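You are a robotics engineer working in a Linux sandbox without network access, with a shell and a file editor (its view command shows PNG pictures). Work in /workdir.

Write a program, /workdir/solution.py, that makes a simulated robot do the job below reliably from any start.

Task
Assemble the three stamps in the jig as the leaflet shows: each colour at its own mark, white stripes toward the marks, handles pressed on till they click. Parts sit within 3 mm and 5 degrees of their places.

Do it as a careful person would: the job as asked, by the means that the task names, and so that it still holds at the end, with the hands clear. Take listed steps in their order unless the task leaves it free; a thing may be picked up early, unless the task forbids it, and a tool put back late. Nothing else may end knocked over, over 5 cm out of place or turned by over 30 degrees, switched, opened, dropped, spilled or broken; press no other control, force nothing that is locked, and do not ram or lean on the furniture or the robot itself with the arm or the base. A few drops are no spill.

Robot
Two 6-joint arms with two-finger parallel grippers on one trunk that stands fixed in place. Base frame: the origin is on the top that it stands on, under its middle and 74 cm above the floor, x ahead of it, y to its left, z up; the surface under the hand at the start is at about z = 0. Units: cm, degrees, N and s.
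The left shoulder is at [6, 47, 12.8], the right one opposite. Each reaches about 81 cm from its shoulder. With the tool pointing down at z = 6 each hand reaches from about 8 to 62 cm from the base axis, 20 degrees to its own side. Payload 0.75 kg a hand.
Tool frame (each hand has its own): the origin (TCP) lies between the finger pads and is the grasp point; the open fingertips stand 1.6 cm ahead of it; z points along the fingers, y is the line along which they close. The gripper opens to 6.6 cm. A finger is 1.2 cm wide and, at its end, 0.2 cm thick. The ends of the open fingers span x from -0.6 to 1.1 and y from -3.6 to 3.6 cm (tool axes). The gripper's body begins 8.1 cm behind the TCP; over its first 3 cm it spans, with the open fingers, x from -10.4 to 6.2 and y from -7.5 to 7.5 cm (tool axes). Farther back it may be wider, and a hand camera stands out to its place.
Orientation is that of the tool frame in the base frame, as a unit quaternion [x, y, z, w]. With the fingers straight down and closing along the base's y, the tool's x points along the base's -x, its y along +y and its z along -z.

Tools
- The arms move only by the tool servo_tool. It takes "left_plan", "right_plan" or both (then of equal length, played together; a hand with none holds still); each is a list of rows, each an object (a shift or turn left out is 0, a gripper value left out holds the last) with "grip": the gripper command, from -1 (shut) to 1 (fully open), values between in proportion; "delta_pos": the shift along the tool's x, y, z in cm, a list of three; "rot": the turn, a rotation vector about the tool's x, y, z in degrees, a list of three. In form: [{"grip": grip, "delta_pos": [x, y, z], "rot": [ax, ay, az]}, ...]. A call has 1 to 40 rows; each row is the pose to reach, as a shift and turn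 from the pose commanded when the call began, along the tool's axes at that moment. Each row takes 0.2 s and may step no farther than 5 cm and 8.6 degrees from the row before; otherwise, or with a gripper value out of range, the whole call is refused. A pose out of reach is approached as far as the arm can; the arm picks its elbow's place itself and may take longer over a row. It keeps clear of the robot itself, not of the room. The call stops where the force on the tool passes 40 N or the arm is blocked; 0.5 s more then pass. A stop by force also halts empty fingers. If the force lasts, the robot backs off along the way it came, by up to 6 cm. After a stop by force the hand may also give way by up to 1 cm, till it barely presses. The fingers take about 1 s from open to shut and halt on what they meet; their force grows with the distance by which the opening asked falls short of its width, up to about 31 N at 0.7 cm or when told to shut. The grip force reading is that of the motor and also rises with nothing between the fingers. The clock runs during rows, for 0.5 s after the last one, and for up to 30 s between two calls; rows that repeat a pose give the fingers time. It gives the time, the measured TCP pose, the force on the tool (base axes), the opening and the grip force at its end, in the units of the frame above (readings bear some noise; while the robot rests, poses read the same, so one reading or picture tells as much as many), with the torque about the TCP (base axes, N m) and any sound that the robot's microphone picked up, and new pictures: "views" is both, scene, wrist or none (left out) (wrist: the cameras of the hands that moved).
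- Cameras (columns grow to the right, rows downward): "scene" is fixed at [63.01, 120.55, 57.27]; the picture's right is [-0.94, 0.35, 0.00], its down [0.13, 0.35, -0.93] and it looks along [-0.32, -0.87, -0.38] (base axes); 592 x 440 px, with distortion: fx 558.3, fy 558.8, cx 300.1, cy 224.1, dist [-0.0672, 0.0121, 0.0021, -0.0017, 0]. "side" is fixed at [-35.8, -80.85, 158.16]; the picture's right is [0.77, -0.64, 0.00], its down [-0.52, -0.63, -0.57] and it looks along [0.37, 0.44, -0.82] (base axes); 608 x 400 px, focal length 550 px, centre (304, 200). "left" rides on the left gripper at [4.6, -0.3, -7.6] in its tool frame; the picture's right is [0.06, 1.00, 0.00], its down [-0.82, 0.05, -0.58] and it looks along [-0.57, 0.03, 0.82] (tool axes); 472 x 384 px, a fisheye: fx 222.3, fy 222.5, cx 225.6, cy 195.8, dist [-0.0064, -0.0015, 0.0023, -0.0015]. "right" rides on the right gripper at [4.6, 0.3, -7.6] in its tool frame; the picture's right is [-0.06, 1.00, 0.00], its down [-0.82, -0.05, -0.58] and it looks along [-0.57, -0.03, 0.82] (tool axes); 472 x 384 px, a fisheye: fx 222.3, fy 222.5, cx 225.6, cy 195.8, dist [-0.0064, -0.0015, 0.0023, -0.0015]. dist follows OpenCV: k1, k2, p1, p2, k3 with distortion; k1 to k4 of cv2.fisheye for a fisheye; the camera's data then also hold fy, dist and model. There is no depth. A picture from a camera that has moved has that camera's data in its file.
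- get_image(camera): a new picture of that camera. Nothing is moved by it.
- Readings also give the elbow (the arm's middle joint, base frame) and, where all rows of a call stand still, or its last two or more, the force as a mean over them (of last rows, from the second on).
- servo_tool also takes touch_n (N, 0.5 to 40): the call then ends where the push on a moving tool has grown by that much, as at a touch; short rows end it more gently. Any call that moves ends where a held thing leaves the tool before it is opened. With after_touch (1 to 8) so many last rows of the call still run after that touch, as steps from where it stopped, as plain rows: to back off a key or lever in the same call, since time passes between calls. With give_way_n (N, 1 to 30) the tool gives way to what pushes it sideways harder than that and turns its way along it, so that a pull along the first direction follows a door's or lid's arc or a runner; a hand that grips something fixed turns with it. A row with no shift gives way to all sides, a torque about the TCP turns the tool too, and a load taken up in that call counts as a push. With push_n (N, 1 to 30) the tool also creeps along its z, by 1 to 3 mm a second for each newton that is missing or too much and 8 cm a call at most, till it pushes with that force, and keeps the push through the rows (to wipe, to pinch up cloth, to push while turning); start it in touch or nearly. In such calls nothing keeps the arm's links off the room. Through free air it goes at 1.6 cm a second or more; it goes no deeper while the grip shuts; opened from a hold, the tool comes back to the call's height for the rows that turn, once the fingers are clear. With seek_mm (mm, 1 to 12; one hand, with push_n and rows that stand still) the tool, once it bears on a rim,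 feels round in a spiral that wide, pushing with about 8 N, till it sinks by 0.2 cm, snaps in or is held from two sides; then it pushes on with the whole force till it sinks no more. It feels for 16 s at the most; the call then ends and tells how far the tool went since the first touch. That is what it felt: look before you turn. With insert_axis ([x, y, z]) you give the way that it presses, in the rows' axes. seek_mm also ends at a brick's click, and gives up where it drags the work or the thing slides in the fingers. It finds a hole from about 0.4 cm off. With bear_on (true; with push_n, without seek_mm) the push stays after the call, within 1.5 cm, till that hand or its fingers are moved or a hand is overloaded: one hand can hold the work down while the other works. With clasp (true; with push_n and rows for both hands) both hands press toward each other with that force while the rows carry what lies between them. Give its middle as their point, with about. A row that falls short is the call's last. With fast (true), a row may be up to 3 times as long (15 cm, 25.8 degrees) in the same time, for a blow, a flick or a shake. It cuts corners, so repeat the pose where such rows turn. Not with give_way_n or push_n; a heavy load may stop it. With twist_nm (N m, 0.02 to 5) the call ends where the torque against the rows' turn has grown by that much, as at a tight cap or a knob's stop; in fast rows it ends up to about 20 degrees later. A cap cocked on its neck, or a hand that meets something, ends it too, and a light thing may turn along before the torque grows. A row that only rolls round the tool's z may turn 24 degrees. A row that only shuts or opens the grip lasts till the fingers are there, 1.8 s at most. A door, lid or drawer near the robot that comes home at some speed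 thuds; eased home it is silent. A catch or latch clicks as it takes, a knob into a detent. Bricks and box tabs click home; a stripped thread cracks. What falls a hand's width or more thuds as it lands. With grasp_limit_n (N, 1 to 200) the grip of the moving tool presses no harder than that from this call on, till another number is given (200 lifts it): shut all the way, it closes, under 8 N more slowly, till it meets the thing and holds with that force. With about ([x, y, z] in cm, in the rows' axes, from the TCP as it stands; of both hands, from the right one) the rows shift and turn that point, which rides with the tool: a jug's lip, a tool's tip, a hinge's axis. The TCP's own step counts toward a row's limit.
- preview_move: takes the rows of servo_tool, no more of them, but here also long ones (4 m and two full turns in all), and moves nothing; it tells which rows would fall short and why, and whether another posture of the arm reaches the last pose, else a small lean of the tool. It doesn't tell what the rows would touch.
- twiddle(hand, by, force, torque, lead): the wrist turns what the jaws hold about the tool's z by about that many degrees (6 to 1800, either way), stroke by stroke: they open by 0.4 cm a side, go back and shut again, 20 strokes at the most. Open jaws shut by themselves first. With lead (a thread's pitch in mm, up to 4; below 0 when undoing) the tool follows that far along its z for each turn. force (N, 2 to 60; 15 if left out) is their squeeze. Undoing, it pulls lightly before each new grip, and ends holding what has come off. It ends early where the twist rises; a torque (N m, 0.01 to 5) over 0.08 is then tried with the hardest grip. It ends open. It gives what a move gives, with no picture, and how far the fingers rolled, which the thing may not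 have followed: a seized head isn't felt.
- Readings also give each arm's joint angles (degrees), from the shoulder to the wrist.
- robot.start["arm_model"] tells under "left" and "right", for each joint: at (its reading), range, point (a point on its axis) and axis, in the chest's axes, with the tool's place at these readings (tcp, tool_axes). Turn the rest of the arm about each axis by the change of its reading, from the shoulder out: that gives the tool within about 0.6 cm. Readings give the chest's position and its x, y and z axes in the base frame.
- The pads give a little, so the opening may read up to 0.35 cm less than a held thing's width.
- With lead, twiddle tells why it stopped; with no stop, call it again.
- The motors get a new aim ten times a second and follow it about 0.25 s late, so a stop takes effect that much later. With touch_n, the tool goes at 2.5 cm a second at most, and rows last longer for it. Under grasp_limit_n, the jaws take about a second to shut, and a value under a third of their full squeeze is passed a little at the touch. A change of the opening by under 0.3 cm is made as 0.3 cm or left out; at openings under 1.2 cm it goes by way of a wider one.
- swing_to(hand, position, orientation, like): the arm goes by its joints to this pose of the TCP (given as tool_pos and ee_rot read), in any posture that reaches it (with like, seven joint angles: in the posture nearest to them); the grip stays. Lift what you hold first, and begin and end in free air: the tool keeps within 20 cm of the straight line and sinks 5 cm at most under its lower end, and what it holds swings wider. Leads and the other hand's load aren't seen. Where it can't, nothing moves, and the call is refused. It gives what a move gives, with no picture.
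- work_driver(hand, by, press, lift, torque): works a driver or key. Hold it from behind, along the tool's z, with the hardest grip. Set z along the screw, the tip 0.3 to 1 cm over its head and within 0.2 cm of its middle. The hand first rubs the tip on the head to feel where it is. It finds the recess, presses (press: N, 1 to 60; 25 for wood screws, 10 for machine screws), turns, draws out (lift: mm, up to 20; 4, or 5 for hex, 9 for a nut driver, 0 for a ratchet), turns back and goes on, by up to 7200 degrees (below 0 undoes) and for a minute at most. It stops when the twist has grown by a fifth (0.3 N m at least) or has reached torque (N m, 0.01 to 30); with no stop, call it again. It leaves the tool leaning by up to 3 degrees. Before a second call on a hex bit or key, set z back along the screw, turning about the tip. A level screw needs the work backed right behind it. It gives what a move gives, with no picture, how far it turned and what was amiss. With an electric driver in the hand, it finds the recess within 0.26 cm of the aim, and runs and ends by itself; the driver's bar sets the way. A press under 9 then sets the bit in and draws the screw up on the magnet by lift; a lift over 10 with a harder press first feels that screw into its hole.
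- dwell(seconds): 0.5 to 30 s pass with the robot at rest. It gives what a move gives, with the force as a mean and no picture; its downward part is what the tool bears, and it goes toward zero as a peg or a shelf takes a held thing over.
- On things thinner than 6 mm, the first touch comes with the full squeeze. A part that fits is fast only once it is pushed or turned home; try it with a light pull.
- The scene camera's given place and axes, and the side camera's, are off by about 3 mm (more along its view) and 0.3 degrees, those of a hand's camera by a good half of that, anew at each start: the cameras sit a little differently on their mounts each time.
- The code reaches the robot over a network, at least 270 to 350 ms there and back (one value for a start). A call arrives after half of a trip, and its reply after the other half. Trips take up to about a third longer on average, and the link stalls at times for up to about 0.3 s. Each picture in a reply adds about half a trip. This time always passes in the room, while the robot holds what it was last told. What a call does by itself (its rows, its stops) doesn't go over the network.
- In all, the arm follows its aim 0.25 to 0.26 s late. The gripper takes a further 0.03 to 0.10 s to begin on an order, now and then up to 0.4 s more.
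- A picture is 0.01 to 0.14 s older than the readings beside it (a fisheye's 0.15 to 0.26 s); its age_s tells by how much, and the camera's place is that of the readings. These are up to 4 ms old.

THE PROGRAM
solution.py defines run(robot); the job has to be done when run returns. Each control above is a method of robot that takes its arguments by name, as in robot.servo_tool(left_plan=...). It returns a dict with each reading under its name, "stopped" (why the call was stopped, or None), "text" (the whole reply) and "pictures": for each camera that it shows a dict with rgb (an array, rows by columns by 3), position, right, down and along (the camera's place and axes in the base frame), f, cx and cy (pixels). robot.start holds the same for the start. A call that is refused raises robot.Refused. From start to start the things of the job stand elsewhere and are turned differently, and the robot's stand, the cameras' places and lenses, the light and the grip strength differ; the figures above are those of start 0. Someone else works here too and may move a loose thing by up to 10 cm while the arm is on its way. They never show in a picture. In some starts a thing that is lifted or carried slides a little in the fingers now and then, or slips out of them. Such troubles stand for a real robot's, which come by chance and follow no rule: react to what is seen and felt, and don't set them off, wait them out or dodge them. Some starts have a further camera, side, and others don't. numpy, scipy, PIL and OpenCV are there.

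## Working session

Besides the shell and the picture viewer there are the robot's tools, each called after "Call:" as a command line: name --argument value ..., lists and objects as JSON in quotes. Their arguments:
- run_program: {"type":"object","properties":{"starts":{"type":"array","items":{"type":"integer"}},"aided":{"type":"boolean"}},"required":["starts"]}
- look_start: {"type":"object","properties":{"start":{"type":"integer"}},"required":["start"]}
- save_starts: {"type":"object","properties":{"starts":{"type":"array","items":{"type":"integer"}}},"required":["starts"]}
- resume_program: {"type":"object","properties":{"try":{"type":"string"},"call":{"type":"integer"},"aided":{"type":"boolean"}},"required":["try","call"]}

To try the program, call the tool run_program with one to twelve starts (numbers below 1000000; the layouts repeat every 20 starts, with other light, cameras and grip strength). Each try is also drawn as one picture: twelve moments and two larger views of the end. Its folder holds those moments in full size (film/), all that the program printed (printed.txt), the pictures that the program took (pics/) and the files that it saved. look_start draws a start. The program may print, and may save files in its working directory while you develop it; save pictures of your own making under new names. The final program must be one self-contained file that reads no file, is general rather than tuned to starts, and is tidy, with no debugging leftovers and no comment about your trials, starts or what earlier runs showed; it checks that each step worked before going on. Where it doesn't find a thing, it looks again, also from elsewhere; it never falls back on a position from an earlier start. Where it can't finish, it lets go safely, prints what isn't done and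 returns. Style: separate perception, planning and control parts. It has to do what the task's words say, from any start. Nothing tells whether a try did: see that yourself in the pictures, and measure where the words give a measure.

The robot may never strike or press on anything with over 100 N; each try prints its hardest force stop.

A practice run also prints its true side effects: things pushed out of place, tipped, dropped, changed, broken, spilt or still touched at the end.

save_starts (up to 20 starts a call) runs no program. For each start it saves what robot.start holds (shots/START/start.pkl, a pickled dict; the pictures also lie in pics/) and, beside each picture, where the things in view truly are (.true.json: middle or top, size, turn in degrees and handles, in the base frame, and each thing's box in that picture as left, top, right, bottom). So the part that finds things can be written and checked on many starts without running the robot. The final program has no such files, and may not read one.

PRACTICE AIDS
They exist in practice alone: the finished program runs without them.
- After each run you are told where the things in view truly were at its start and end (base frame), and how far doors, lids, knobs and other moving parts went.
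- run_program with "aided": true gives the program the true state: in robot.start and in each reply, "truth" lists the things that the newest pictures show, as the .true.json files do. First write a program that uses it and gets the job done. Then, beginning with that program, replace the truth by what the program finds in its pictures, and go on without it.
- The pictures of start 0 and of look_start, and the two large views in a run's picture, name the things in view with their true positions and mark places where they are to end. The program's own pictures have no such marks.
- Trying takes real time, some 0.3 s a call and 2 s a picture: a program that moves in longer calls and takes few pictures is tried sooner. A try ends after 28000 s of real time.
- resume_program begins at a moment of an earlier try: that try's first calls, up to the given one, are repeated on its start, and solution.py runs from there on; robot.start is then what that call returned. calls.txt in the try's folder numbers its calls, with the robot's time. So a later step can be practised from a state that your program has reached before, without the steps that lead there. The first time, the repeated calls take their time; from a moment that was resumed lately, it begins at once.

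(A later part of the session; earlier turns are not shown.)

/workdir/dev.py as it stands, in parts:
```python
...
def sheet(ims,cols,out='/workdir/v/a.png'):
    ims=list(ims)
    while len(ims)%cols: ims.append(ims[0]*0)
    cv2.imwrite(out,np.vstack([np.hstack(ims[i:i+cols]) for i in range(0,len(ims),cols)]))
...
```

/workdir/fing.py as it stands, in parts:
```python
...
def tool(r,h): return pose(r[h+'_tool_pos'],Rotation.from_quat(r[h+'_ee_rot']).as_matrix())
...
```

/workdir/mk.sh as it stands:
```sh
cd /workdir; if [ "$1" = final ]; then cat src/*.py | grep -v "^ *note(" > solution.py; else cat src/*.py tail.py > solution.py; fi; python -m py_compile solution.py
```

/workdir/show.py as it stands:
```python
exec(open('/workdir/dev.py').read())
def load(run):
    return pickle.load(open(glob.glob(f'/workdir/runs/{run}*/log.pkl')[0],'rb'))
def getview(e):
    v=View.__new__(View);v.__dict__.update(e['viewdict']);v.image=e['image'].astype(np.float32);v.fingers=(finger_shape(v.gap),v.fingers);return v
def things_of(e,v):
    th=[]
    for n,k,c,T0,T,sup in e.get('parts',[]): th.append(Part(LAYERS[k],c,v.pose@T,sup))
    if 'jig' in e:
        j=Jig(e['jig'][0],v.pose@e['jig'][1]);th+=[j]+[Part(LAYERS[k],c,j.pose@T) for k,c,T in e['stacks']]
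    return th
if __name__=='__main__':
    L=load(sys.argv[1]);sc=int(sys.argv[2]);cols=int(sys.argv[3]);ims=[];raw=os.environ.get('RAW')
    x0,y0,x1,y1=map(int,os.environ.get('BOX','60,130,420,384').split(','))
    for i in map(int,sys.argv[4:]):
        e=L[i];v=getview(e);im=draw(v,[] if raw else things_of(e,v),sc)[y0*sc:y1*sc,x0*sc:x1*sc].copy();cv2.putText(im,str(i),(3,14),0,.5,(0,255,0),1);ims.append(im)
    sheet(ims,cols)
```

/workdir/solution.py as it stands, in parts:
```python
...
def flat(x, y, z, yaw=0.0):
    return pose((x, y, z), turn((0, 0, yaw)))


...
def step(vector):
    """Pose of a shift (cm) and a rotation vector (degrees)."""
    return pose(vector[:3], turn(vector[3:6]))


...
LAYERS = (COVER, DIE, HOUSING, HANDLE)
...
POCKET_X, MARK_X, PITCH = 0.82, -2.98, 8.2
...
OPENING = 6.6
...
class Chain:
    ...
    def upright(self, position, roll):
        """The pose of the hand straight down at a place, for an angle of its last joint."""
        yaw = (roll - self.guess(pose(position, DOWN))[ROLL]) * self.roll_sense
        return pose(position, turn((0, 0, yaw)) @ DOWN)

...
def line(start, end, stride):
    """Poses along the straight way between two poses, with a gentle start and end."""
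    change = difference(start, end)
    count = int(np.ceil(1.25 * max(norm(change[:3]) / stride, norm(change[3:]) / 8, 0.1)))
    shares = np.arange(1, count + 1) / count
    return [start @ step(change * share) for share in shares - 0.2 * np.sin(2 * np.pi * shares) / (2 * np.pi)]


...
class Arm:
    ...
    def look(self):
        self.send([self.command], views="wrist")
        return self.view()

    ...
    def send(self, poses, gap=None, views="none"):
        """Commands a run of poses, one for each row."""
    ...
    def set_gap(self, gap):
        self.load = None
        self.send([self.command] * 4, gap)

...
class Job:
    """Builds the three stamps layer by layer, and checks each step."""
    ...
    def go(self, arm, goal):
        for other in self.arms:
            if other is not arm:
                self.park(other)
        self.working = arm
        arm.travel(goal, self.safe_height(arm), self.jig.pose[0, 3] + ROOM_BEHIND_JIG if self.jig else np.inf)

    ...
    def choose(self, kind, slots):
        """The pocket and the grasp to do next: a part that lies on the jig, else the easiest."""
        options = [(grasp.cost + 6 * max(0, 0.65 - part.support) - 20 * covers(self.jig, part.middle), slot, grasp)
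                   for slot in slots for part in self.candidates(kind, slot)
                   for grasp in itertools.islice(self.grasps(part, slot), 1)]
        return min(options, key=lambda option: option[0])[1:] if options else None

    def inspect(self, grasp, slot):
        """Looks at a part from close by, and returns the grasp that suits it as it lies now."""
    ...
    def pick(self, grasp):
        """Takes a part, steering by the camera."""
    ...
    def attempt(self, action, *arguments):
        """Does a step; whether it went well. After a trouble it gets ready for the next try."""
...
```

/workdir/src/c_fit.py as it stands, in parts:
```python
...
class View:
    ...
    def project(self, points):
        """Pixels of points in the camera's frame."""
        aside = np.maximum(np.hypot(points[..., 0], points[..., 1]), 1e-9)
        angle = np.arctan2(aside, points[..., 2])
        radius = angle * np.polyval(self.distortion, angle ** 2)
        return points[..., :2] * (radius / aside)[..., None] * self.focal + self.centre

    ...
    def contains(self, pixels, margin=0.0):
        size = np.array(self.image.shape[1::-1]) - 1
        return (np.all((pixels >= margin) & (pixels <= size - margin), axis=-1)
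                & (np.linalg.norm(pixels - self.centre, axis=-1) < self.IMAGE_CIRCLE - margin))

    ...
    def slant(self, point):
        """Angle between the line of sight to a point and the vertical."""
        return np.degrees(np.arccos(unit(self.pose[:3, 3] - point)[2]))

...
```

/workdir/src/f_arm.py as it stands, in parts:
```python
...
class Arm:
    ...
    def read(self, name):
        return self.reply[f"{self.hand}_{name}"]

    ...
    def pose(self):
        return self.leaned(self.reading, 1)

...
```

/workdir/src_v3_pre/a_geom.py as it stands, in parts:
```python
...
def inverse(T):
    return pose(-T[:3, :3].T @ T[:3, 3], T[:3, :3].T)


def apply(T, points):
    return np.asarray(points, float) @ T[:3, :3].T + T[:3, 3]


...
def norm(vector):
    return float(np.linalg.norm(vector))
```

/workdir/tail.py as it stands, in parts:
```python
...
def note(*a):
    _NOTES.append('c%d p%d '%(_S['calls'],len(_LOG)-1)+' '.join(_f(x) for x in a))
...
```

```bash
cd /workdir; Q=1 python st.py 025 2>&1 | tail -30 | cut -c1-220; grep -h -B6 -A8 TROUBLE runs/025_start230/notes.txt | cut -c1-220; python - <<'E'
import json,glob
for f in sorted(glob.glob('shots/18/pics/*.true.json')):
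    d=json.load(open(f))
    d=d if isinstance(d,list) else d.get('things',d)
    print(f,[(t['name'],t['centre']) for t in d if 'board' in t['name']])
E
```

```text
025_start230 {'take': 20, 'sunk': 13, 'stroke': 64, 'staged': 7} 
    c151 p39 TROUBLE the dust cover is no longer under the hand [20.82 -0.65 6.40] 
    c536 slid handle [ 0.    0.01 -0.31  0.03 -1.03]
025_start231 {'take': 21, 'sunk': 12, 'stroke': 50, 'staged': 9}
025_start232 {'take': 19, 'sunk': 12, 'stroke': 73, 'staged': 7} 
    c154 slid cover [  0.1    0.04   0.26   0.   -12.73] 
    c160 slid cover [ 0.05 -0.02 -0.39  0.05  1.81]
025_start236 {'take': 18, 'sunk': 12, 'stroke': 58, 'staged': 6} 
    c159 slid cover [ 0.03 -0.02 -0.25  0.03  1.39]
025_start238 {'take': 19, 'sunk': 12, 'stroke': 58, 'staged': 7} 
    c57 slid cover [ 0.01  0.01 -0.27  0.03  1.71] 
    c170 slid cover [ 0.01 -0.02 -0.23  0.05  1.6 ]
025_start253 {'take': 19, 'sunk': 13, 'stroke': 85, 'staged': 7} 
    c432 slid housing [-0.01  0.   -0.16  0.01 -0.74] 
    c582 slid handle [ 0.16  0.   -0.09 -3.85 -0.03]
c119 p33 seat [-0.08 0.01 -0.06 0.11 1.99 0.10] 0.74 0.82
c123 p34 take dust cover 1 left 1 False 3.72 o/p/s 0 0 1.50 [38.00 19.48 0.86] 0.90
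c129 p36 at grasp [-0.05 0.01 0.06 0.03 0.06 0.12] 0.79
c134 p37 held [-0.29 0.00 -2.37 -0.00 -0.00 -90.00] 0.73
c140 p37 set down [20.98 -0.06 0.18] [2.00 -0.60 14.30]
c148 p38 take dust cover 1 right 2 True 0.49 o/p/s 0 0 1.50 [21.20 -0.57 0.23] 2.53
c151 p39 TROUBLE the dust cover is no longer under the hand [20.82 -0.65 6.40]
c162 p41 take dust cover 1 left 2 False 3.41 o/p/s 0 0 1.50 [21.73 9.10 0.35] 2.09
c168 p43 at grasp [0.11 0.06 0.12 0.29 -0.03 -0.30] 0.79
c172 p44 held [-0.47 0.00 -2.43 -0.00 -0.00 -179.99] 0.71
c178 p44 set down [20.98 -0.09 0.03] [1.70 -2.90 11.90]
c185 p45 take dust cover 1 right 0 True 0.49 o/p/s 0 0 1.50 [21.07 -0.35 0.12] 3.02
c191 p47 at grasp [-0.13 0.13 0.16 -0.10 0.29 0.47] 0.72
c195 p48 held [-0.17 -0.01 -2.54 0.02 0.71 0.01] 0.72
c197 p49 held [-0.16 -0.01 -2.54 0.03 0.71 0.01] 0.81
shots/18/pics/000_left.true.json [('cover board', [35.0, 27.5, 0.3]), ('handle board', [35.0, -34.4, 0.3])]
shots/18/pics/000_right.true.json [('cover board', [35.0, 27.5, 0.3]), ('handle board', [35.0, -34.4, 0.3])]
shots/18/pics/000_scene.true.json [('cover board', [35.0, 27.5, 0.3]), ('handle board', [35.0, -34.4, 0.3])]
shots/18/pics/000_side.true.json [('cover board', [35.0, 27.5, 0.3]), ('handle board', [35.0, -34.4, 0.3])]
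```

View /workdir/runs/025_start238/film.png

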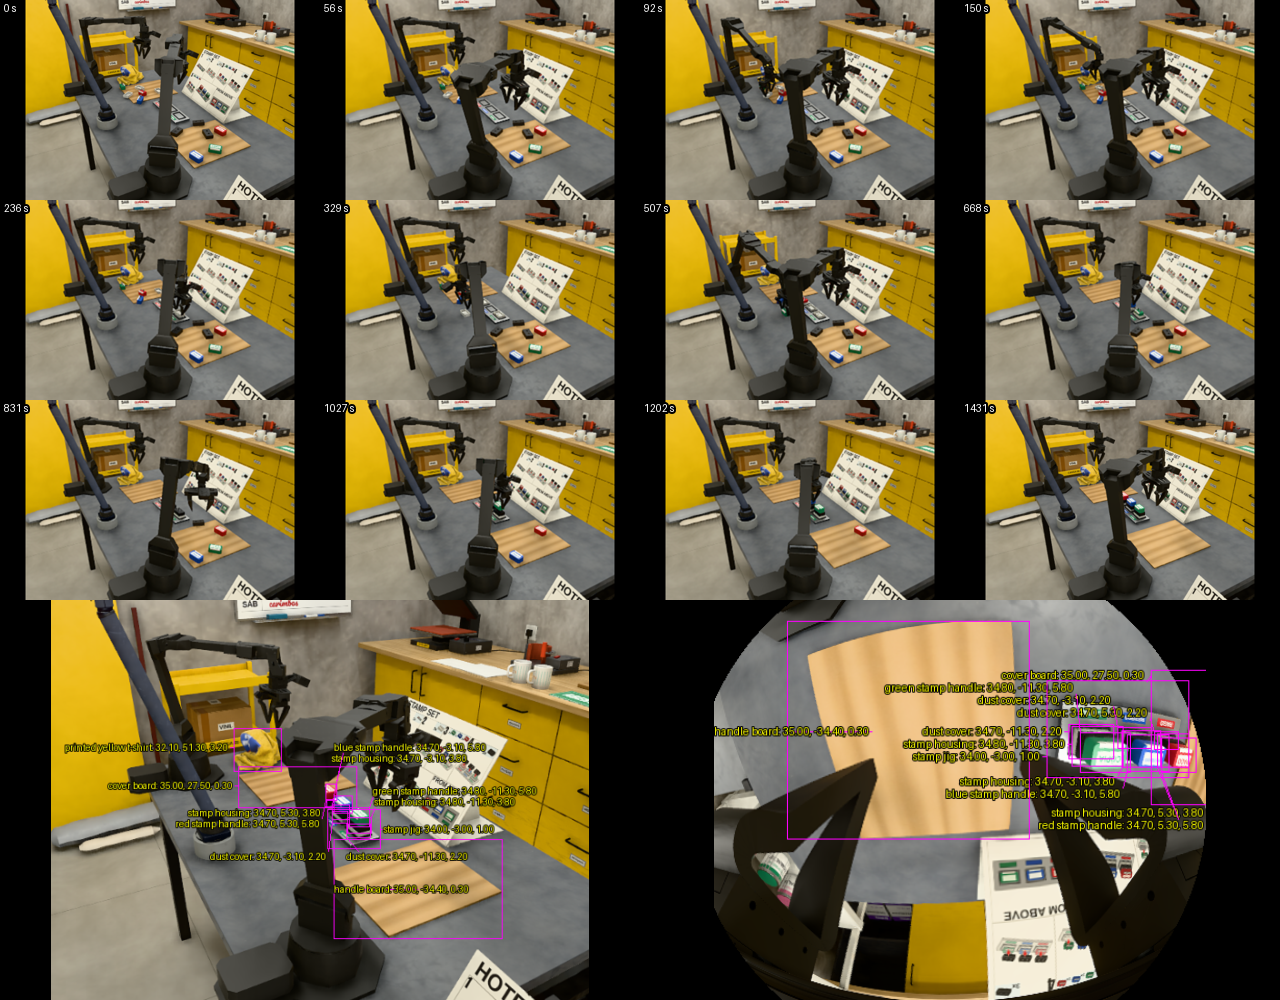

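```bash
cd /workdir; grep -h -B8 -A10 "left the fingers" runs/024_start212/notes.txt | cut -c1-240; cat t2.py; python t2.py 022 2>&1 | cut -c1-200 | tail -40
```

```text
c73 p23 held [0.04 -0.03 -2.41 -0.13 -21.86 0.48] 0.80
c79 p23 set down [21.05 0.01 -0.20] [2.50 -1.50 10.80]
c86 p24       TRUTH [[dust cove [21.20 0.20 0.80] -88.00 0]]
c86 p24 take dust cover 0 right 2 True 0.49 o/p/s 0 0 1.50 [21.79 -0.11 -0.27] 1.10
c89 p25       TRUTH [[dust cove [21.20 0.20 0.80] -88.00 0]]
c91 p26       TRUTH [[dust cove [21.20 0.20 0.80] -88.00 0]]
c92 p26 at grasp [0.00 -0.07 0.15 0.25 -0.05 0.03] 0.78
c95 p26 TEXT stopped in row 19 (right hand): the held thing left the tool; the commanded pose is now the measured one
c95 p26 TROUBLE the part left the fingers [29.07 -5.92 8.88]
c103 p28       TRUTH [[dust cove [25.40 -6.50 0.80] -96.00 0]]
c103 p28 take dust cover 0 right 2 True 0.45 o/p/s 0 0 1.50 [25.85 -6.80 -0.24] 3.74
c106 p29 TROUBLE the dust cover is no longer under the hand [25.60 -6.80 6.13]
c115 p31       TRUTH [[dust cove [24.10 -0.20 0.80] -96.00 0]]
c115 p31 take dust cover 0 right 2 True 0.50 o/p/s 0 0 1.50 [24.72 -0.52 -0.21] 1.61
c118 p32       TRUTH [[dust cove [24.10 -0.20 0.80] -96.00 0]]
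c120 p33       TRUTH [[dust cove [24.10 -0.20 0.80] -96.00 0]]
c121 p33 at grasp [-0.07 0.05 -0.00 -0.09 -0.03 -0.22] 0.81
c126 p34       TRUTH [[dust cove [36.40 -11.30 7.50] 88.00 3]]
c126 p34 held [-0.31 0.00 -2.31 -0.00 -0.00 0.01] 0.70
exec(open('/workdir/show.py').read().split("if __name__")[0])
import re
for run in sys.argv[1:]:
    L=load(run);N=open(glob.glob(f'/workdir/runs/{run}*/notes.txt')[0]).read().split('\n');print('==',run);kind=None;last='';n=0
    for l in N:
        w=l.split()
        if len(w)<3: continue
        if w[2]=='take': kind=' '.join(w[3:5]);tk=l
        if w[2]=='INJECTED':
            p=int(w[1][1:]);pos=np.array(re.findall(r'-?\d+\.\d+',l),float)
            c=[t for e in L[p+1:p+3] for t in e['truth'] if 'tilt' in t and kind[:8] in t['name'].replace('stamp h','h')+' 0 1 2' or 'tilt' in t and kind.split()[0] in t['name'] and 'hous' in kind]
            c=min(c,key=lambda t:norm(np.array(t['centre'][:2])-pos[:2]),default=None)
            print(l[:50],kind,'->',c and (c['centre'],c['yaw'],c['tilt']));n=0
        elif w[2] in('TROUBLE','on') and 'left the fingers' not in l:
            s=' '.join(w[2:])[:90]
            if s[:30]!=last[:30] and n<8: print('      ',w[0],w[1],s);n+=1
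            last=s
== 022
c72 p21 INJECTED DROP [24.77 4.82 9.81] dust cover -> ([24.7, 4.2, 0.8], 84.0, 0)
c93 p25 INJECTED DROP [26.06 3.10 8.22] dust cover -> ([26.0, 2.8, 0.8], 82.0, 0)
       c112 p30 TROUBLE the fingers met something beside the dust cover [25.97 3.07 2.41]
c161 p43 INJECTED DROP [25.99 6.59 9.89] dust cover -> ([26.0, 6.5, 0.8], 90.0, 0)
```

```bash
cd /workdir; cat dev.py show.py | head -80; cat ed.py; cat st.py | head -40
```

```text
import glob,pickle,time,sys,os
for _f in sorted(glob.glob('/workdir/src/*.py')): exec(compile(open(_f).read(),_f,'exec'))
def note(*a): pass
np.set_printoptions(precision=2,suppress=True,linewidth=200)
def toolpose(r,h): return pose(r[h+'_tool_pos'],Rotation.from_quat(r[h+'_ee_rot']).as_matrix())
def mkview(r,h=None):
    h=h or r['hand'];return View(r['pictures'][h],toolpose(r,h),inverse(toolpose(r,h))@camera_pose(r['pictures'][h]),r[h+'_finger_gap'])
def draw(view,things,sc=3,size=None,reach=2,others=(),label=False):
    im=cv2.resize(view.image.astype(np.uint8)[:,:,::-1],None,fx=sc,fy=sc,interpolation=cv2.INTER_CUBIC)
    C=inverse(view.pose);txt=[]
    for th in things:
      T=C@th.pose
      p=probe_edges(view,th.shape,T,[view.fingers]+[(o.shape,C@o.pose) for o in list(things)+list(others) if o is not th],2,7.)
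      if len(p.points):
        f,c=find_edges(view,p,reach)
        for px,a,ff,cc,sp in zip(p.pixels,p.across,f,c,p.span):
          t=a[::-1]*(1,-1)*sp*.3;q=lambda u:tuple(np.round(((u+.5)*sc-.5)*16).astype(int))
          cv2.line(im,q(px-t),q(px+t),(0,255,255) if cc>.3 and abs(ff)<1 else (255,0,255),1,cv2.LINE_AA,4)
      if label and hasattr(th,'kind'): txt.append((view.project(T[:3,3])*sc,'%s %.2f'%(th.kind.name[:3],th.support)))
    if size:
        c=(view.project(apply(C@things[0].pose,[[0,0,1.]]))[0]*sc).astype(int);w,h=size[0]*sc//2,size[1]*sc//2
        im=cv2.copyMakeBorder(im,h,h,w,w,cv2.BORDER_CONSTANT);c=np.clip(c,0,[472*sc-1,384*sc-1]);im=im[c[1]:c[1]+2*h,c[0]:c[0]+2*w]
    im=im[::-1,::-1].copy()
    for p,t in txt: cv2.putText(im,t,(int(im.shape[1]-p[0]),int(im.shape[0]-p[1])),0,.4,(255,0,0),1)
    return im
def sheet(ims,cols,out='/workdir/v/a.png'):
    ims=list(ims)
    while len(ims)%cols: ims.append(ims[0]*0)
    cv2.imwrite(out,np.vstack([np.hstack(ims[i:i+cols]) for i in range(0,len(ims),cols)]))
def true_parts(things):
    out=[]
    for t in things:
        n=t['name'];k=COVER if 'dust' in n else DIE if 'die h' in n else HOUSING if 'housing' in n else HANDLE if 'stamp handle' in n else None
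        if k is None: continue
        c=WHITE if k is COVER else DARK if k is HOUSING else {v:k for k,v in COLOURS.items()}[n.split()[0]]
        p=Part(k,c,flat(*t['centre'][:2],t['centre'][2]-k.top/2,t['yaw']+90));p.tilt=t['tilt'];out.append(p)
    return out
exec(open('/workdir/dev.py').read())
def load(run):
    return pickle.load(open(glob.glob(f'/workdir/runs/{run}*/log.pkl')[0],'rb'))
def getview(e):
    v=View.__new__(View);v.__dict__.update(e['viewdict']);v.image=e['image'].astype(np.float32);v.fingers=(finger_shape(v.gap),v.fingers);return v
def things_of(e,v):
    th=[]
    for n,k,c,T0,T,sup in e.get('parts',[]): th.append(Part(LAYERS[k],c,v.pose@T,sup))
    if 'jig' in e:
        j=Jig(e['jig'][0],v.pose@e['jig'][1]);th+=[j]+[Part(LAYERS[k],c,j.pose@T) for k,c,T in e['stacks']]
    return th
if __name__=='__main__':
    L=load(sys.argv[1]);sc=int(sys.argv[2]);cols=int(sys.argv[3]);ims=[];raw=os.environ.get('RAW')
    x0,y0,x1,y1=map(int,os.environ.get('BOX','60,130,420,384').split(','))
    for i in map(int,sys.argv[4:]):
        e=L[i];v=getview(e);im=draw(v,[] if raw else things_of(e,v),sc)[y0*sc:y1*sc,x0*sc:x1*sc].copy();cv2.putText(im,str(i),(3,14),0,.5,(0,255,0),1);ims.append(im)
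    sheet(ims,cols)
def sub(f,a,b,n=1):
    f='/workdir/'+f if '/' in f or f=='tail.py' else __import__('glob').glob('/workdir/src/'+f+'*')[0]
    s=open(f).read();assert s.count(a)>=1,(f,a);open(f,'w').write(s.replace(a,b) if n==0 else s.replace(a,b,n))
def between(f,a,b,new):
    f='/workdir/'+f if '/' in f or f=='tail.py' else __import__('glob').glob('/workdir/src/'+f+'*')[0]
    s=open(f).read();i=s.index(a);j=s.index(b,i+1) if b else len(s);open(f,'w').write(s[:i]+new+s[j:])
import glob,re,sys,numpy as np
np.set_printoptions(precision=2,suppress=True,linewidth=200)
D={}
def vec(l,i=0): return np.array(re.findall(r'\[([-\d. ]+)\]',l)[i].split(),float)
for f in sorted(sum([glob.glob(f'/workdir/runs/{a}*/notes.txt') for a in sys.argv[1:]],[])):
    kind=None;last=None;n=dict(take=0,sunk=0,stroke=0,staged=0);ev=[]
    for l in open(f):
        w=l.split()
        if len(w)<3: continue
        if w[2]=='take':
            kind=[k for k in('cover','die','housing','handle') if k in l][0];last=None;n['take']+=1;first=True
            n['staged']+='False' in l;side=re.search(r'(left|right) [13] ',l)
        if w[2]=='misfit': n['stroke']+=1
        if w[2]=='sunk': n['sunk']+=1;D.setdefault((kind,'sunk'),[]).append(np.r_[float(w[3]),vec(l)[:2]])
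        if w[2] in('in','seat'): D.setdefault((kind,w[2]),[]).append(np.r_[vec(l),float(w[-1]) if w[2]=='seat' else vec(l,-1)[2]])
        if w[2:4]==['at','grasp']: D.setdefault((kind,'grasp'),[]).append(np.r_[vec(l),float(w[-1])])
        if w[2]=='held':
            v=vec(l)
            if last is None and not side: D.setdefault((kind,'held'),[]).append(np.r_[v[:5],float(w[-1])])
            if last is not None and (np.abs(v-last)[:3].max()>.15 or abs(v[4]-last[4])>3 and not side): ev.append(f'{w[0]} slid {kind} {(v-last)[:5]}')
            last=v
        if w[2] in('TROUBLE','Traceback') or 'thud' in l: ev.append(l.strip()[:110])
    print(f.split('/')[-2],n,*['\n    '+e for e in ev[:8]])
if len(sys.argv)>1 and not __import__('os').environ.get('Q'):
  for k in sorted(D,key=lambda k:k[::-1]):
    a=np.array(D[k]);print(k,len(a),'med',np.median(a,0),'sd',a.std(0),*(['min %.2f'%a[:,-1].min()] if k[1] in('seat','held','grasp') else []))
```

```bash
cd /workdir; python t2.py 022_start162 022_start163 022_start175 022_start176 022_start178 2>&1 | cut -c1-150 | grep -E "==|INJ"; for r in 162 163 175 176 178; do tail -3 runs/022_start$r/printed.txt | cut -c1-300; done; grep -l "slid\|held" runs/02[0-5]*/notes.txt | wc -l; Q=1 python st.py 020 021 024 | grep -E "slid" | awk '{$1="";print}' | cut -c1-70 | sort | head -70
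```

```text
== 022_start162
c359 p99 INJECTED DROP [29.06 1.45 10.39] housing 1 -> ([28.4, 2.8, 1.9], -6.0, 21)
c383 p105 INJECTED DROP [32.23 3.14 10.48] housing 1 -> ([26.2, 3.0, 1.7], 103.0, 90)
== 022_start163
c159 p41 INJECTED DROP [37.89 -0.29 8.51] dust cover -> None
== 022_start175
c153 p39 INJECTED DROP [21.44 -0.26 4.70] dust cover -> ([21.7, -0.2, 0.8], -97.0, 0)
c340 p87 INJECTED DROP [37.89 -19.62 10.46] housing 0 -> None
c630 p170 INJECTED DROP [33.77 -40.84 11.81] green handle -> None
== 022_start176
c72 p21 INJECTED DROP [24.77 4.82 9.81] dust cover -> ([24.7, 4.2, 0.8], 84.0, 0)
c93 p25 INJECTED DROP [26.06 3.10 8.22] dust cover -> ([26.0, 2.8, 0.8], 82.0, 0)
c161 p43 INJECTED DROP [25.99 6.59 9.89] dust cover -> ([26.0, 6.5, 0.8], 90.0, 0)
== 022_start178
c70 p21 INJECTED DROP [25.05 14.14 9.73] dust cover -> ([31.2, 12.7, 1.1], 90.0, 173)
KeyError: 'tilt'
 2 troubles
calls 579 pics 169 cpu 123
The green stamp is done. The blue stamp is done. The red stamp is not done, it lacks: dust cover, die holder, housing, handle. 13 troubles
calls 591 pics 163 cpu 126
The green stamp is not done, it lacks: handle. The blue stamp is done. The red stamp is not done, it lacks: housing, handle. 30 troubles
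calls 829 pics 230 cpu 214
The green stamp is done. The blue stamp is done. The red stamp is done. 4 troubles
calls 673 pics 173 cpu 91
KeyError: 'tilt'
 2 troubles
calls 523 pics 157 cpu 131
34
 slid cover [ 0. -0.01 -0.18 0.04 1.2 ]
 slid cover [ 0.02 -0.01 -0.28 0.02 1.9 ]
 slid cover [ 0.02 0.02 -0.28 -0.01 1.01]
 slid cover [ 0.04 0. -0.35 0.04 1.24]
 slid cover [ 0.06 0.01 -0.26 -0.02 0.62]
 slid cover [ 0.07 0.02 -0.4 -0.02 1.43]
 slid cover [-0.02 0.01 -0.22 -0.03 2.68]
 slid cover [-0.05 0.01 -0.21 -0.08 3.26]
 slid die [-0.19 0. -0.49 -0.18 4.32]
 slid handle [ 0.02 0. -0.41 -0.01 -2.87]
 slid handle [ 0.06 0. -0.24 -0.02 -1.93]
 slid handle [-0.02 0. -0.18 0.06 0.18]
 slid handle [-0.02 0. -0.94 0.08 0.65]
 slid handle [-0.03 0. -0.35 0.06 0.37]
 slid handle [-0.05 0. -0.24 -0.01 1.14]
 slid handle [-0.06 0. -0.32 -0.04 0.96]
 slid housing [-0.02 -0.01 -0.18 -0.01 0.12]
 slid housing [-0.02 0. -0.31 0.03 -0.16]
 slid housing [-0.05 0.01 -0.34 -0.02 -0.17]
 slid housing [-0.06 -0.01 -0.3 -0.01 0.29]
```

```bash
cd /workdir; cat > t_fall.py <<'E'
exec(open('/workdir/show.py').read().split("if __name__")[0])
ims=[]
for run in sys.argv[1:]:
    L=load(run);seen={}
    for i,e in enumerate(L):
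        v=getview(e)
        for t in e['truth'] or []:
            if t.get('tilt',0)>40 and any(k in t['name'] for k in('dust','die h','stamp h')):
                c=np.array(t['centre']);px=v.project(apply(inverse(v.pose),c));d=norm(c-v.pose[:3,3])
                if v.contains(px,30) and v.slant(c)<30 and norm(c-v.tool[:3,3])>5:
                    k=(t['name'],tuple(np.round(c)))
                    if k not in seen or d<seen[k][0]: seen[k]=(d,i,px,t)
    for k,(d,i,px,t) in seen.items():
        print(run,i,t['name'],t['centre'],t['yaw'],t['tilt'],round(d))
        im=cv2.copyMakeBorder(L[i]['image'][:,:,::-1],70,70,70,70,0);x,y=px.astype(int)
        im=cv2.resize(im[y:y+140,x:x+140],None,fx=2.3,fy=2.3,interpolation=cv2.INTER_CUBIC);cv2.putText(im,f'{run[-3:]} {i}',(3,14),0,.5,(0,255,0),1);ims.append(im)
sheet(ims,4)
E
python t_fall.py 022_start162 022_start163 022_start175 022_start178
```

```text
022_start162 114 stamp housing [26.2, 3.0, 1.7] 103.0 90 12
022_start178 38 dust cover [31.2, 12.7, 1.1] 90.0 173 13
022_start178 42 dust cover [21.1, 0.4, 0.8] 92.0 180 14
022_start178 50 dust cover [34.8, -3.0, 2.2] -90.0 180 13
```

View /workdir/v/a.png

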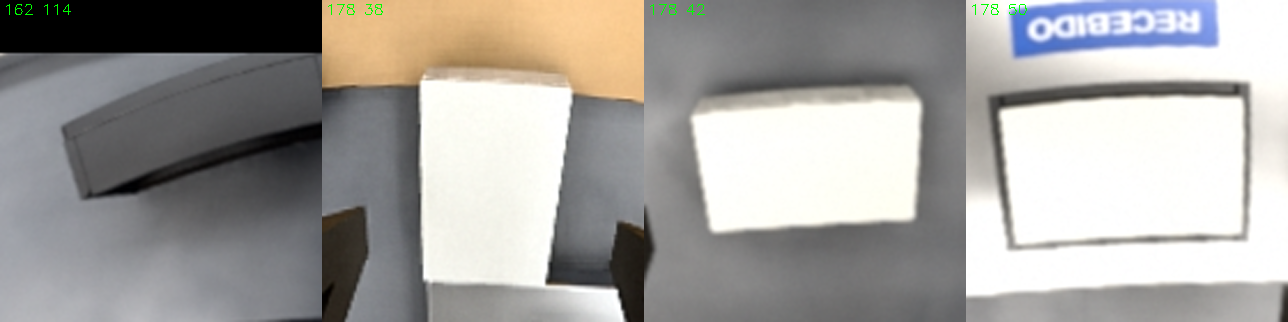

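```bash
cd /workdir; cp -r src src_v3; sh mk.sh final; cp solution.py solution_v3.py; cat > exp4.py <<'E'

def _assemble(s):
    rng=np.random.default_rng(int(abs(s.robot.start['pictures']['left']['position'][1])*1e5))
    todo=[(k,slot) for slot in range(3) for k in LAYERS];rng.shuffle(todo)
    spots={1:[(19,8),(23,1)],-1:[(19,-14),(18,-5)]}
    def one(kind,slot):
        c=s.choose(kind,[slot])
        if c is None: return
        grasp=s.inspect(c[1],slot);arm=grasp.arm;s.pick(grasp)
        o=s.hold.origin
        at=spots[arm.side].pop() if spots[arm.side] else np.clip(o[:2,3],(24,-42),(42,38))
        T=arm.chain.upright((*at,10.5),rng.uniform(-30,90)*-arm.side)
        s.go(arm,T)
        T2=T@step((0,0,0,rng.uniform(-20,20),rng.choice([-1,1])*rng.uniform(15,40),0))
        arm.send(line(arm.command,T2,3));s.hold=None;arm.set_gap(OPENING)
        note('DROPPED',grasp.part.name,at)
        for h in (17,11.5):
            s.go(arm,arm.chain.upright((at[0]+rng.uniform(-2,3),at[1]+rng.uniform(-3,3),h),rng.uniform(-30,90)*-arm.side));arm.look()
    for kind,slot in todo: s.attempt(one,kind,slot)
Job.assemble=_assemble
E
cat src/*.py tail.py exp4.py > solution.py; python -m py_compile solution.py
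```

```text
(no output)
```

Call:
run_program --starts '[200,203,205,208]' --aided true

```text
start 200: the program ran to its end; ended at 107 s after 49 calls; force stops 0; side effects: none; picture: runs/026_start200/film.png
truly, at the start (base frame, cm): dust cover middle [25.3, 32.7, 1.4], turned -131.0 degrees; red die holder middle [49.5, 40.3, 2.7], turned -143.0 degrees; stamp housing middle [15.6, -21.9, 0.9], turned -144.0 degrees; dust cover middle [39.6, 19.8, 1.3], turned 172.0 degrees; blue die holder middle [38.3, 39.0, 2.7], turned -24.0 degrees; stamp housing middle [43.9, -41.3, 1.5], turned -146.0 degrees; dust cover middle [27.4, 19.9, 1.3], turned 77.0 degrees; green die holder middle [9.2, 26.2, 2.1], turned 50.0 degrees; stamp housing middle [44.2, -15.8, 1.5], turned 73.0 degrees; red stamp handle middle [42.3, -26.8, 1.7], turned 122.0 degrees; blue stamp handle middle [18.2, -29.1, 1.5], turned -158.0 degrees; green stamp handle middle [34.0, -25.7, 1.7], turned -94.0 degrees; stamp jig middle [34.0, 2.0, 1.0], turned -90.0 degrees; handle board middle [35.0, -28.5, 0.3], turned -90.0 degrees; stamp leaflet middle [61.0, 2.0, 13.3], turned -90.0 degrees; cover board middle [35.0, 32.5, 0.3], turned -90.0 degrees
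truly, at the end (base frame, cm): dust cover middle [20.3, 0.7, 0.8], turned 60.0 degrees; red die holder middle [49.5, 40.3, 2.7], turned -143.0 degrees; stamp housing middle [15.6, -21.9, 0.9], turned -144.0 degrees; dust cover middle [39.6, 19.8, 1.3], turned 172.0 degrees; blue die holder middle [38.3, 39.0, 2.7], turned -24.0 degrees; stamp housing middle [43.9, -41.3, 1.5], turned -146.0 degrees; dust cover middle [27.4, 19.9, 1.3], turned 77.0 degrees; green die holder middle [9.2, 26.2, 2.1], turned 50.0 degrees; stamp housing middle [44.2, -15.8, 1.5], turned 73.0 degrees; red stamp handle middle [42.3, -26.8, 1.7], turned 122.0 degrees; blue stamp handle middle [18.2, -29.1, 1.5], turned -158.0 degrees; green stamp handle middle [34.0, -25.7, 1.7], turned -94.0 degrees; stamp jig middle [34.0, 2.0, 1.0], turned -90.0 degrees; handle board middle [35.0, -28.5, 0.3], turned -90.0 degrees; cover board middle [35.0, 32.5, 0.3], turned -90.0 degrees; stamp leaflet middle [61.0, 2.0, 13.3], turned -90.0 degrees
)
    ~~~~~~^^^^^^^^^^^^
  File "solution.py", line 1832, in one
    c=s.choose(kind,[slot])
  File "solution.py", line 1438, in choose
    for grasp in itertools.islice(self.grasps(part, slot), 1)]
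                                  ~~~~~~~~~~~^^^^^^^^^^^^
  File "solution.py", line 1431, in grasps
    seat = self.jig.pose @ self.seat(part.kind, slot)
                           ~~~~~~~~~^^^^^^^^^^^^^^^^^
  File "solution.py", line 1258, in seat
    guide = self.stacks[slot][0 if kind is DIE else 1].pose
            ~~~~~~~~~~~~~~~~~^^^^^^^^^^^^^^^^^^^^^^^^^
IndexError: list index out of range
 -2 troubles
calls 49 pics 15 cpu 11

start 203: the program ran to its end; ended at 61 s after 28 calls; force stops 0; side effects: none; picture: runs/026_start203/film.png
truly, at the start (base frame, cm): dust cover middle [7.7, 18.5, 0.8], turned -40.0 degrees; red die holder middle [38.0, 21.1, 2.7], turned -158.0 degrees; stamp housing middle [26.8, -27.6, 1.5], turned 7.0 degrees; dust cover middle [35.5, 11.9, 1.4], turned -133.0 degrees; blue die holder middle [28.8, 19.3, 2.7], turned -80.0 degrees; stamp housing middle [35.8, -31.4, 1.5], turned 45.0 degrees; dust cover middle [45.9, 19.9, 1.4], turned -109.0 degrees; green die holder middle [16.0, 31.8, 2.1], turned -70.0 degrees; stamp housing middle [34.2, -40.1, 1.5], turned -129.0 degrees; red stamp handle middle [50.8, -50.7, 1.4], turned 177.0 degrees; blue stamp handle middle [21.1, -46.9, 1.7], turned 172.0 degrees; green stamp handle middle [33.4, -48.5, 1.7], turned 21.0 degrees; cover board middle [35.0, 22.5, 0.3], turned -90.0 degrees; stamp jig middle [34.0, -8.0, 1.0], turned -90.0 degrees; handle board middle [33.6, -39.1, 0.3], turned -93.0 degrees; stamp leaflet middle [61.0, -8.0, 13.3], turned -90.0 degrees
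truly, at the end (base frame, cm): dust cover middle [7.7, 18.5, 0.8], turned -40.0 degrees; red die holder middle [38.0, 21.1, 2.7], turned -158.0 degrees; stamp housing middle [26.8, -27.6, 1.5], turned 7.0 degrees; dust cover middle [35.5, 11.9, 1.4], turned -133.0 degrees; blue die holder middle [28.8, 19.3, 2.7], turned -80.0 degrees; stamp housing middle [35.8, -31.4, 1.5], turned 45.0 degrees; dust cover middle [45.9, 19.9, 1.4], turned -109.0 degrees; green die holder middle [16.0, 31.8, 2.1], turned -70.0 degrees; stamp housing middle [34.2, -40.1, 1.5], turned -129.0 degrees; red stamp handle middle [50.8, -50.7, 1.4], turned 177.0 degrees; blue stamp handle middle [21.1, -46.9, 1.7], turned 172.0 degrees; green stamp handle middle [33.4, -48.5, 1.7], turned 21.0 degrees; cover board middle [35.0, 22.5, 0.3], turned -90.0 degrees; printed yellow t-shirt middle [32.1, 46.3, 3.2], its own corners (two of the hem, then the upper outer ends) [[32.5, 38.4, 0.1], [31.7, 45.6, 0.1], [41.9, 51.2, 0.1], [24.4, 40.8, 0.1]], the middle of its top edge [34.3, 54.7, 0.5], 20% lying open; handle board middle [33.6, -39.1, 0.3], turned -93.0 degrees; stamp jig middle [34.0, -8.0, 1.0], turned -90.0 degrees
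)
    ~~~~~~^^^^^^^^^^^^
  File "solution.py", line 1832, in one
    c=s.choose(kind,[slot])
  File "solution.py", line 1438, in choose
    for grasp in itertools.islice(self.grasps(part, slot), 1)]
                                  ~~~~~~~~~~~^^^^^^^^^^^^
  File "solution.py", line 1431, in grasps
    seat = self.jig.pose @ self.seat(part.kind, slot)
                           ~~~~~~~~~^^^^^^^^^^^^^^^^^
  File "solution.py", line 1258, in seat
    guide = self.stacks[slot][0 if kind is DIE else 1].pose
            ~~~~~~~~~~~~~~~~~^^^^^^^^^^^^^^^^^^^^^^^^^
IndexError: list index out of range
 -2 troubles
calls 28 pics 10 cpu 10

start 205: the program ran to its end; ended at 62 s after 28 calls; force stops 0; side effects: none; picture: runs/026_start205/film.png
truly, at the start (base frame, cm): dust cover middle [6.1, 22.9, 0.8], turned 53.0 degrees; red die holder middle [30.8, 30.5, 2.7], turned -147.0 degrees; stamp housing middle [22.2, -31.3, 1.5], turned 38.0 degrees; dust cover middle [31.4, 14.3, 1.2], turned 102.0 degrees; blue die holder middle [35.4, 24.3, 2.7], turned 20.0 degrees; stamp housing middle [31.3, -46.5, 1.4], turned -129.0 degrees; dust cover middle [42.5, 25.9, 1.4], turned -169.0 degrees; green die holder middle [19.1, 34.2, 2.5], turned 102.0 degrees; stamp housing middle [30.7, -22.5, 1.5], turned 147.0 degrees; red stamp handle middle [51.0, -35.7, 1.6], turned 47.0 degrees; blue stamp handle middle [22.8, -42.9, 1.7], turned 101.0 degrees; green stamp handle middle [40.7, -40.7, 1.7], turned -23.0 degrees; stamp jig middle [34.0, -3.0, 1.0], turned -90.0 degrees; cover board middle [35.0, 27.5, 0.3], turned -90.0 degrees; stamp leaflet middle [61.4, -3.4, 13.3], turned -90.0 degrees; handle board middle [35.0, -33.5, 0.3], turned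 -90.0 degrees
truly, at the end (base frame, cm): dust cover middle [6.1, 22.9, 0.8], turned 53.0 degrees; red die holder middle [30.8, 30.5, 2.7], turned -147.0 degrees; stamp housing middle [22.2, -31.3, 1.5], turned 38.0 degrees; dust cover middle [31.4, 14.3, 1.2], turned 102.0 degrees; blue die holder middle [35.4, 24.3, 2.7], turned 20.0 degrees; stamp housing middle [31.3, -46.5, 1.4], turned -129.0 degrees; dust cover middle [42.5, 25.9, 1.4], turned -169.0 degrees; green die holder middle [19.1, 34.2, 2.5], turned 102.0 degrees; stamp housing middle [30.7, -22.5, 1.5], turned 147.0 degrees; red stamp handle middle [51.0, -35.7, 1.6], turned 47.0 degrees; blue stamp handle middle [22.8, -42.9, 1.7], turned 101.0 degrees; green stamp handle middle [40.7, -40.7, 1.7], turned -23.0 degrees; cover board middle [35.0, 27.5, 0.3], turned -90.0 degrees; printed yellow t-shirt middle [32.1, 51.3, 3.2], its own corners (two of the hem, then the upper outer ends) [[32.5, 43.4, 0.1], [31.7, 50.6, 0.1], [41.9, 56.2, 0.1], [24.4, 45.8, 0.1]], the middle of its top edge [34.3, 59.7, 0.5], 20% lying open; handle board middle [35.0, -33.5, 0.3], turned -90.0 degrees; stamp jig middle [34.0, -3.0, 1.0], turned -90.0 degrees
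)
    ~~~~~~^^^^^^^^^^^^
  File "solution.py", line 1832, in one
    c=s.choose(kind,[slot])
  File "solution.py", line 1438, in choose
    for grasp in itertools.islice(self.grasps(part, slot), 1)]
                                  ~~~~~~~~~~~^^^^^^^^^^^^
  File "solution.py", line 1431, in grasps
    seat = self.jig.pose @ self.seat(part.kind, slot)
                           ~~~~~~~~~^^^^^^^^^^^^^^^^^
  File "solution.py", line 1258, in seat
    guide = self.stacks[slot][0 if kind is DIE else 1].pose
            ~~~~~~~~~~~~~~~~~^^^^^^^^^^^^^^^^^^^^^^^^^
IndexError: list index out of range
 -2 troubles
calls 28 pics 10 cpu 10

start 208: the program ran to its end; ended at 114 s after 50 calls; force stops 0; side effects: none; picture: runs/026_start208/film.png
truly, at the start (base frame, cm): dust cover middle [22.9, 28.3, 1.4], turned -114.0 degrees; red die holder middle [29.8, 47.2, 2.7], turned -35.0 degrees; stamp housing middle [18.2, -19.1, 1.3], turned -61.0 degrees; dust cover middle [46.1, 32.8, 1.4], turned 128.0 degrees; blue die holder middle [38.7, 30.6, 2.7], turned 162.0 degrees; stamp housing middle [42.0, -12.9, 1.5], turned 87.0 degrees; dust cover middle [50.6, 43.6, 1.2], turned 118.0 degrees; green die holder middle [18.6, 43.8, 2.4], turned 93.0 degrees; stamp housing middle [34.0, -10.1, 1.4], turned -102.0 degrees; red stamp handle middle [39.0, -35.4, 1.7], turned 163.0 degrees; blue stamp handle middle [16.4, -30.1, 1.1], turned 80.0 degrees; green stamp handle middle [36.4, -27.0, 1.7], turned 34.0 degrees; stamp jig middle [34.0, 7.0, 1.0], turned -90.0 degrees; cover board middle [35.0, 37.5, 0.3], turned -90.0 degrees; printed yellow t-shirt middle [32.1, 61.3, 3.2], its own corners (two of the hem, then the upper outer ends) [[32.5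, 53.4, 0.1], [31.7, 60.6, 0.1], [41.9, 66.2, 0.1], [24.4, 55.8, 0.1]], the middle of its top edge [34.3, 69.7, 0.5], 20% lying open; handle board middle [35.0, -23.5, 0.3], turned -90.0 degrees
truly, at the end (base frame, cm): dust cover middle [25.2, 6.9, 0.8], turned 51.0 degrees; red die holder middle [29.8, 47.2, 2.7], turned -35.0 degrees; stamp housing middle [18.2, -19.1, 1.3], turned -61.0 degrees; dust cover middle [46.1, 32.8, 1.4], turned 128.0 degrees; blue die holder middle [38.7, 30.6, 2.7], turned 162.0 degrees; stamp housing middle [42.0, -12.9, 1.5], turned 87.0 degrees; dust cover middle [50.6, 43.6, 1.2], turned 118.0 degrees; green die holder middle [18.6, 43.8, 2.4], turned 93.0 degrees; stamp housing middle [34.0, -10.1, 1.4], turned -102.0 degrees; red stamp handle middle [39.0, -35.4, 1.7], turned 163.0 degrees; blue stamp handle middle [16.4, -30.1, 1.1], turned 80.0 degrees; green stamp handle middle [36.4, -27.0, 1.7], turned 34.0 degrees; stamp jig middle [34.0, 7.0, 1.0], turned -90.0 degrees; handle board middle [35.0, -23.5, 0.3], turned -90.0 degrees; stamp leaflet middle [61.5, 10.2, 13.3], turned -89.0 degrees; cover board middle [35.0, 37.5, 0.3], turned -90.0 degrees
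)
    ~~~~~~^^^^^^^^^^^^
  File "solution.py", line 1832, in one
    c=s.choose(kind,[slot])
  File "solution.py", line 1438, in choose
    for grasp in itertools.islice(self.grasps(part, slot), 1)]
                                  ~~~~~~~~~~~^^^^^^^^^^^^
  File "solution.py", line 1431, in grasps
    seat = self.jig.pose @ self.seat(part.kind, slot)
                           ~~~~~~~~~^^^^^^^^^^^^^^^^^
  File "solution.py", line 1258, in seat
    guide = self.stacks[slot][0 if kind is DIE else 1].pose
            ~~~~~~~~~~~~~~~~~^^^^^^^^^^^^^^^^^^^^^^^^^
IndexError: list index out of range
 -2 troubles
calls 50 pics 15 cpu 10
```

```bash
cd /workdir; cat >> exp4.py <<'E'
Job.seat=lambda s,kind,slot: flat(POCKET_X,(slot-1)*PITCH,kind.seat)
E
cat src/*.py tail.py exp4.py > solution.py; python -m py_compile solution.py
```

```text
(no output)
```

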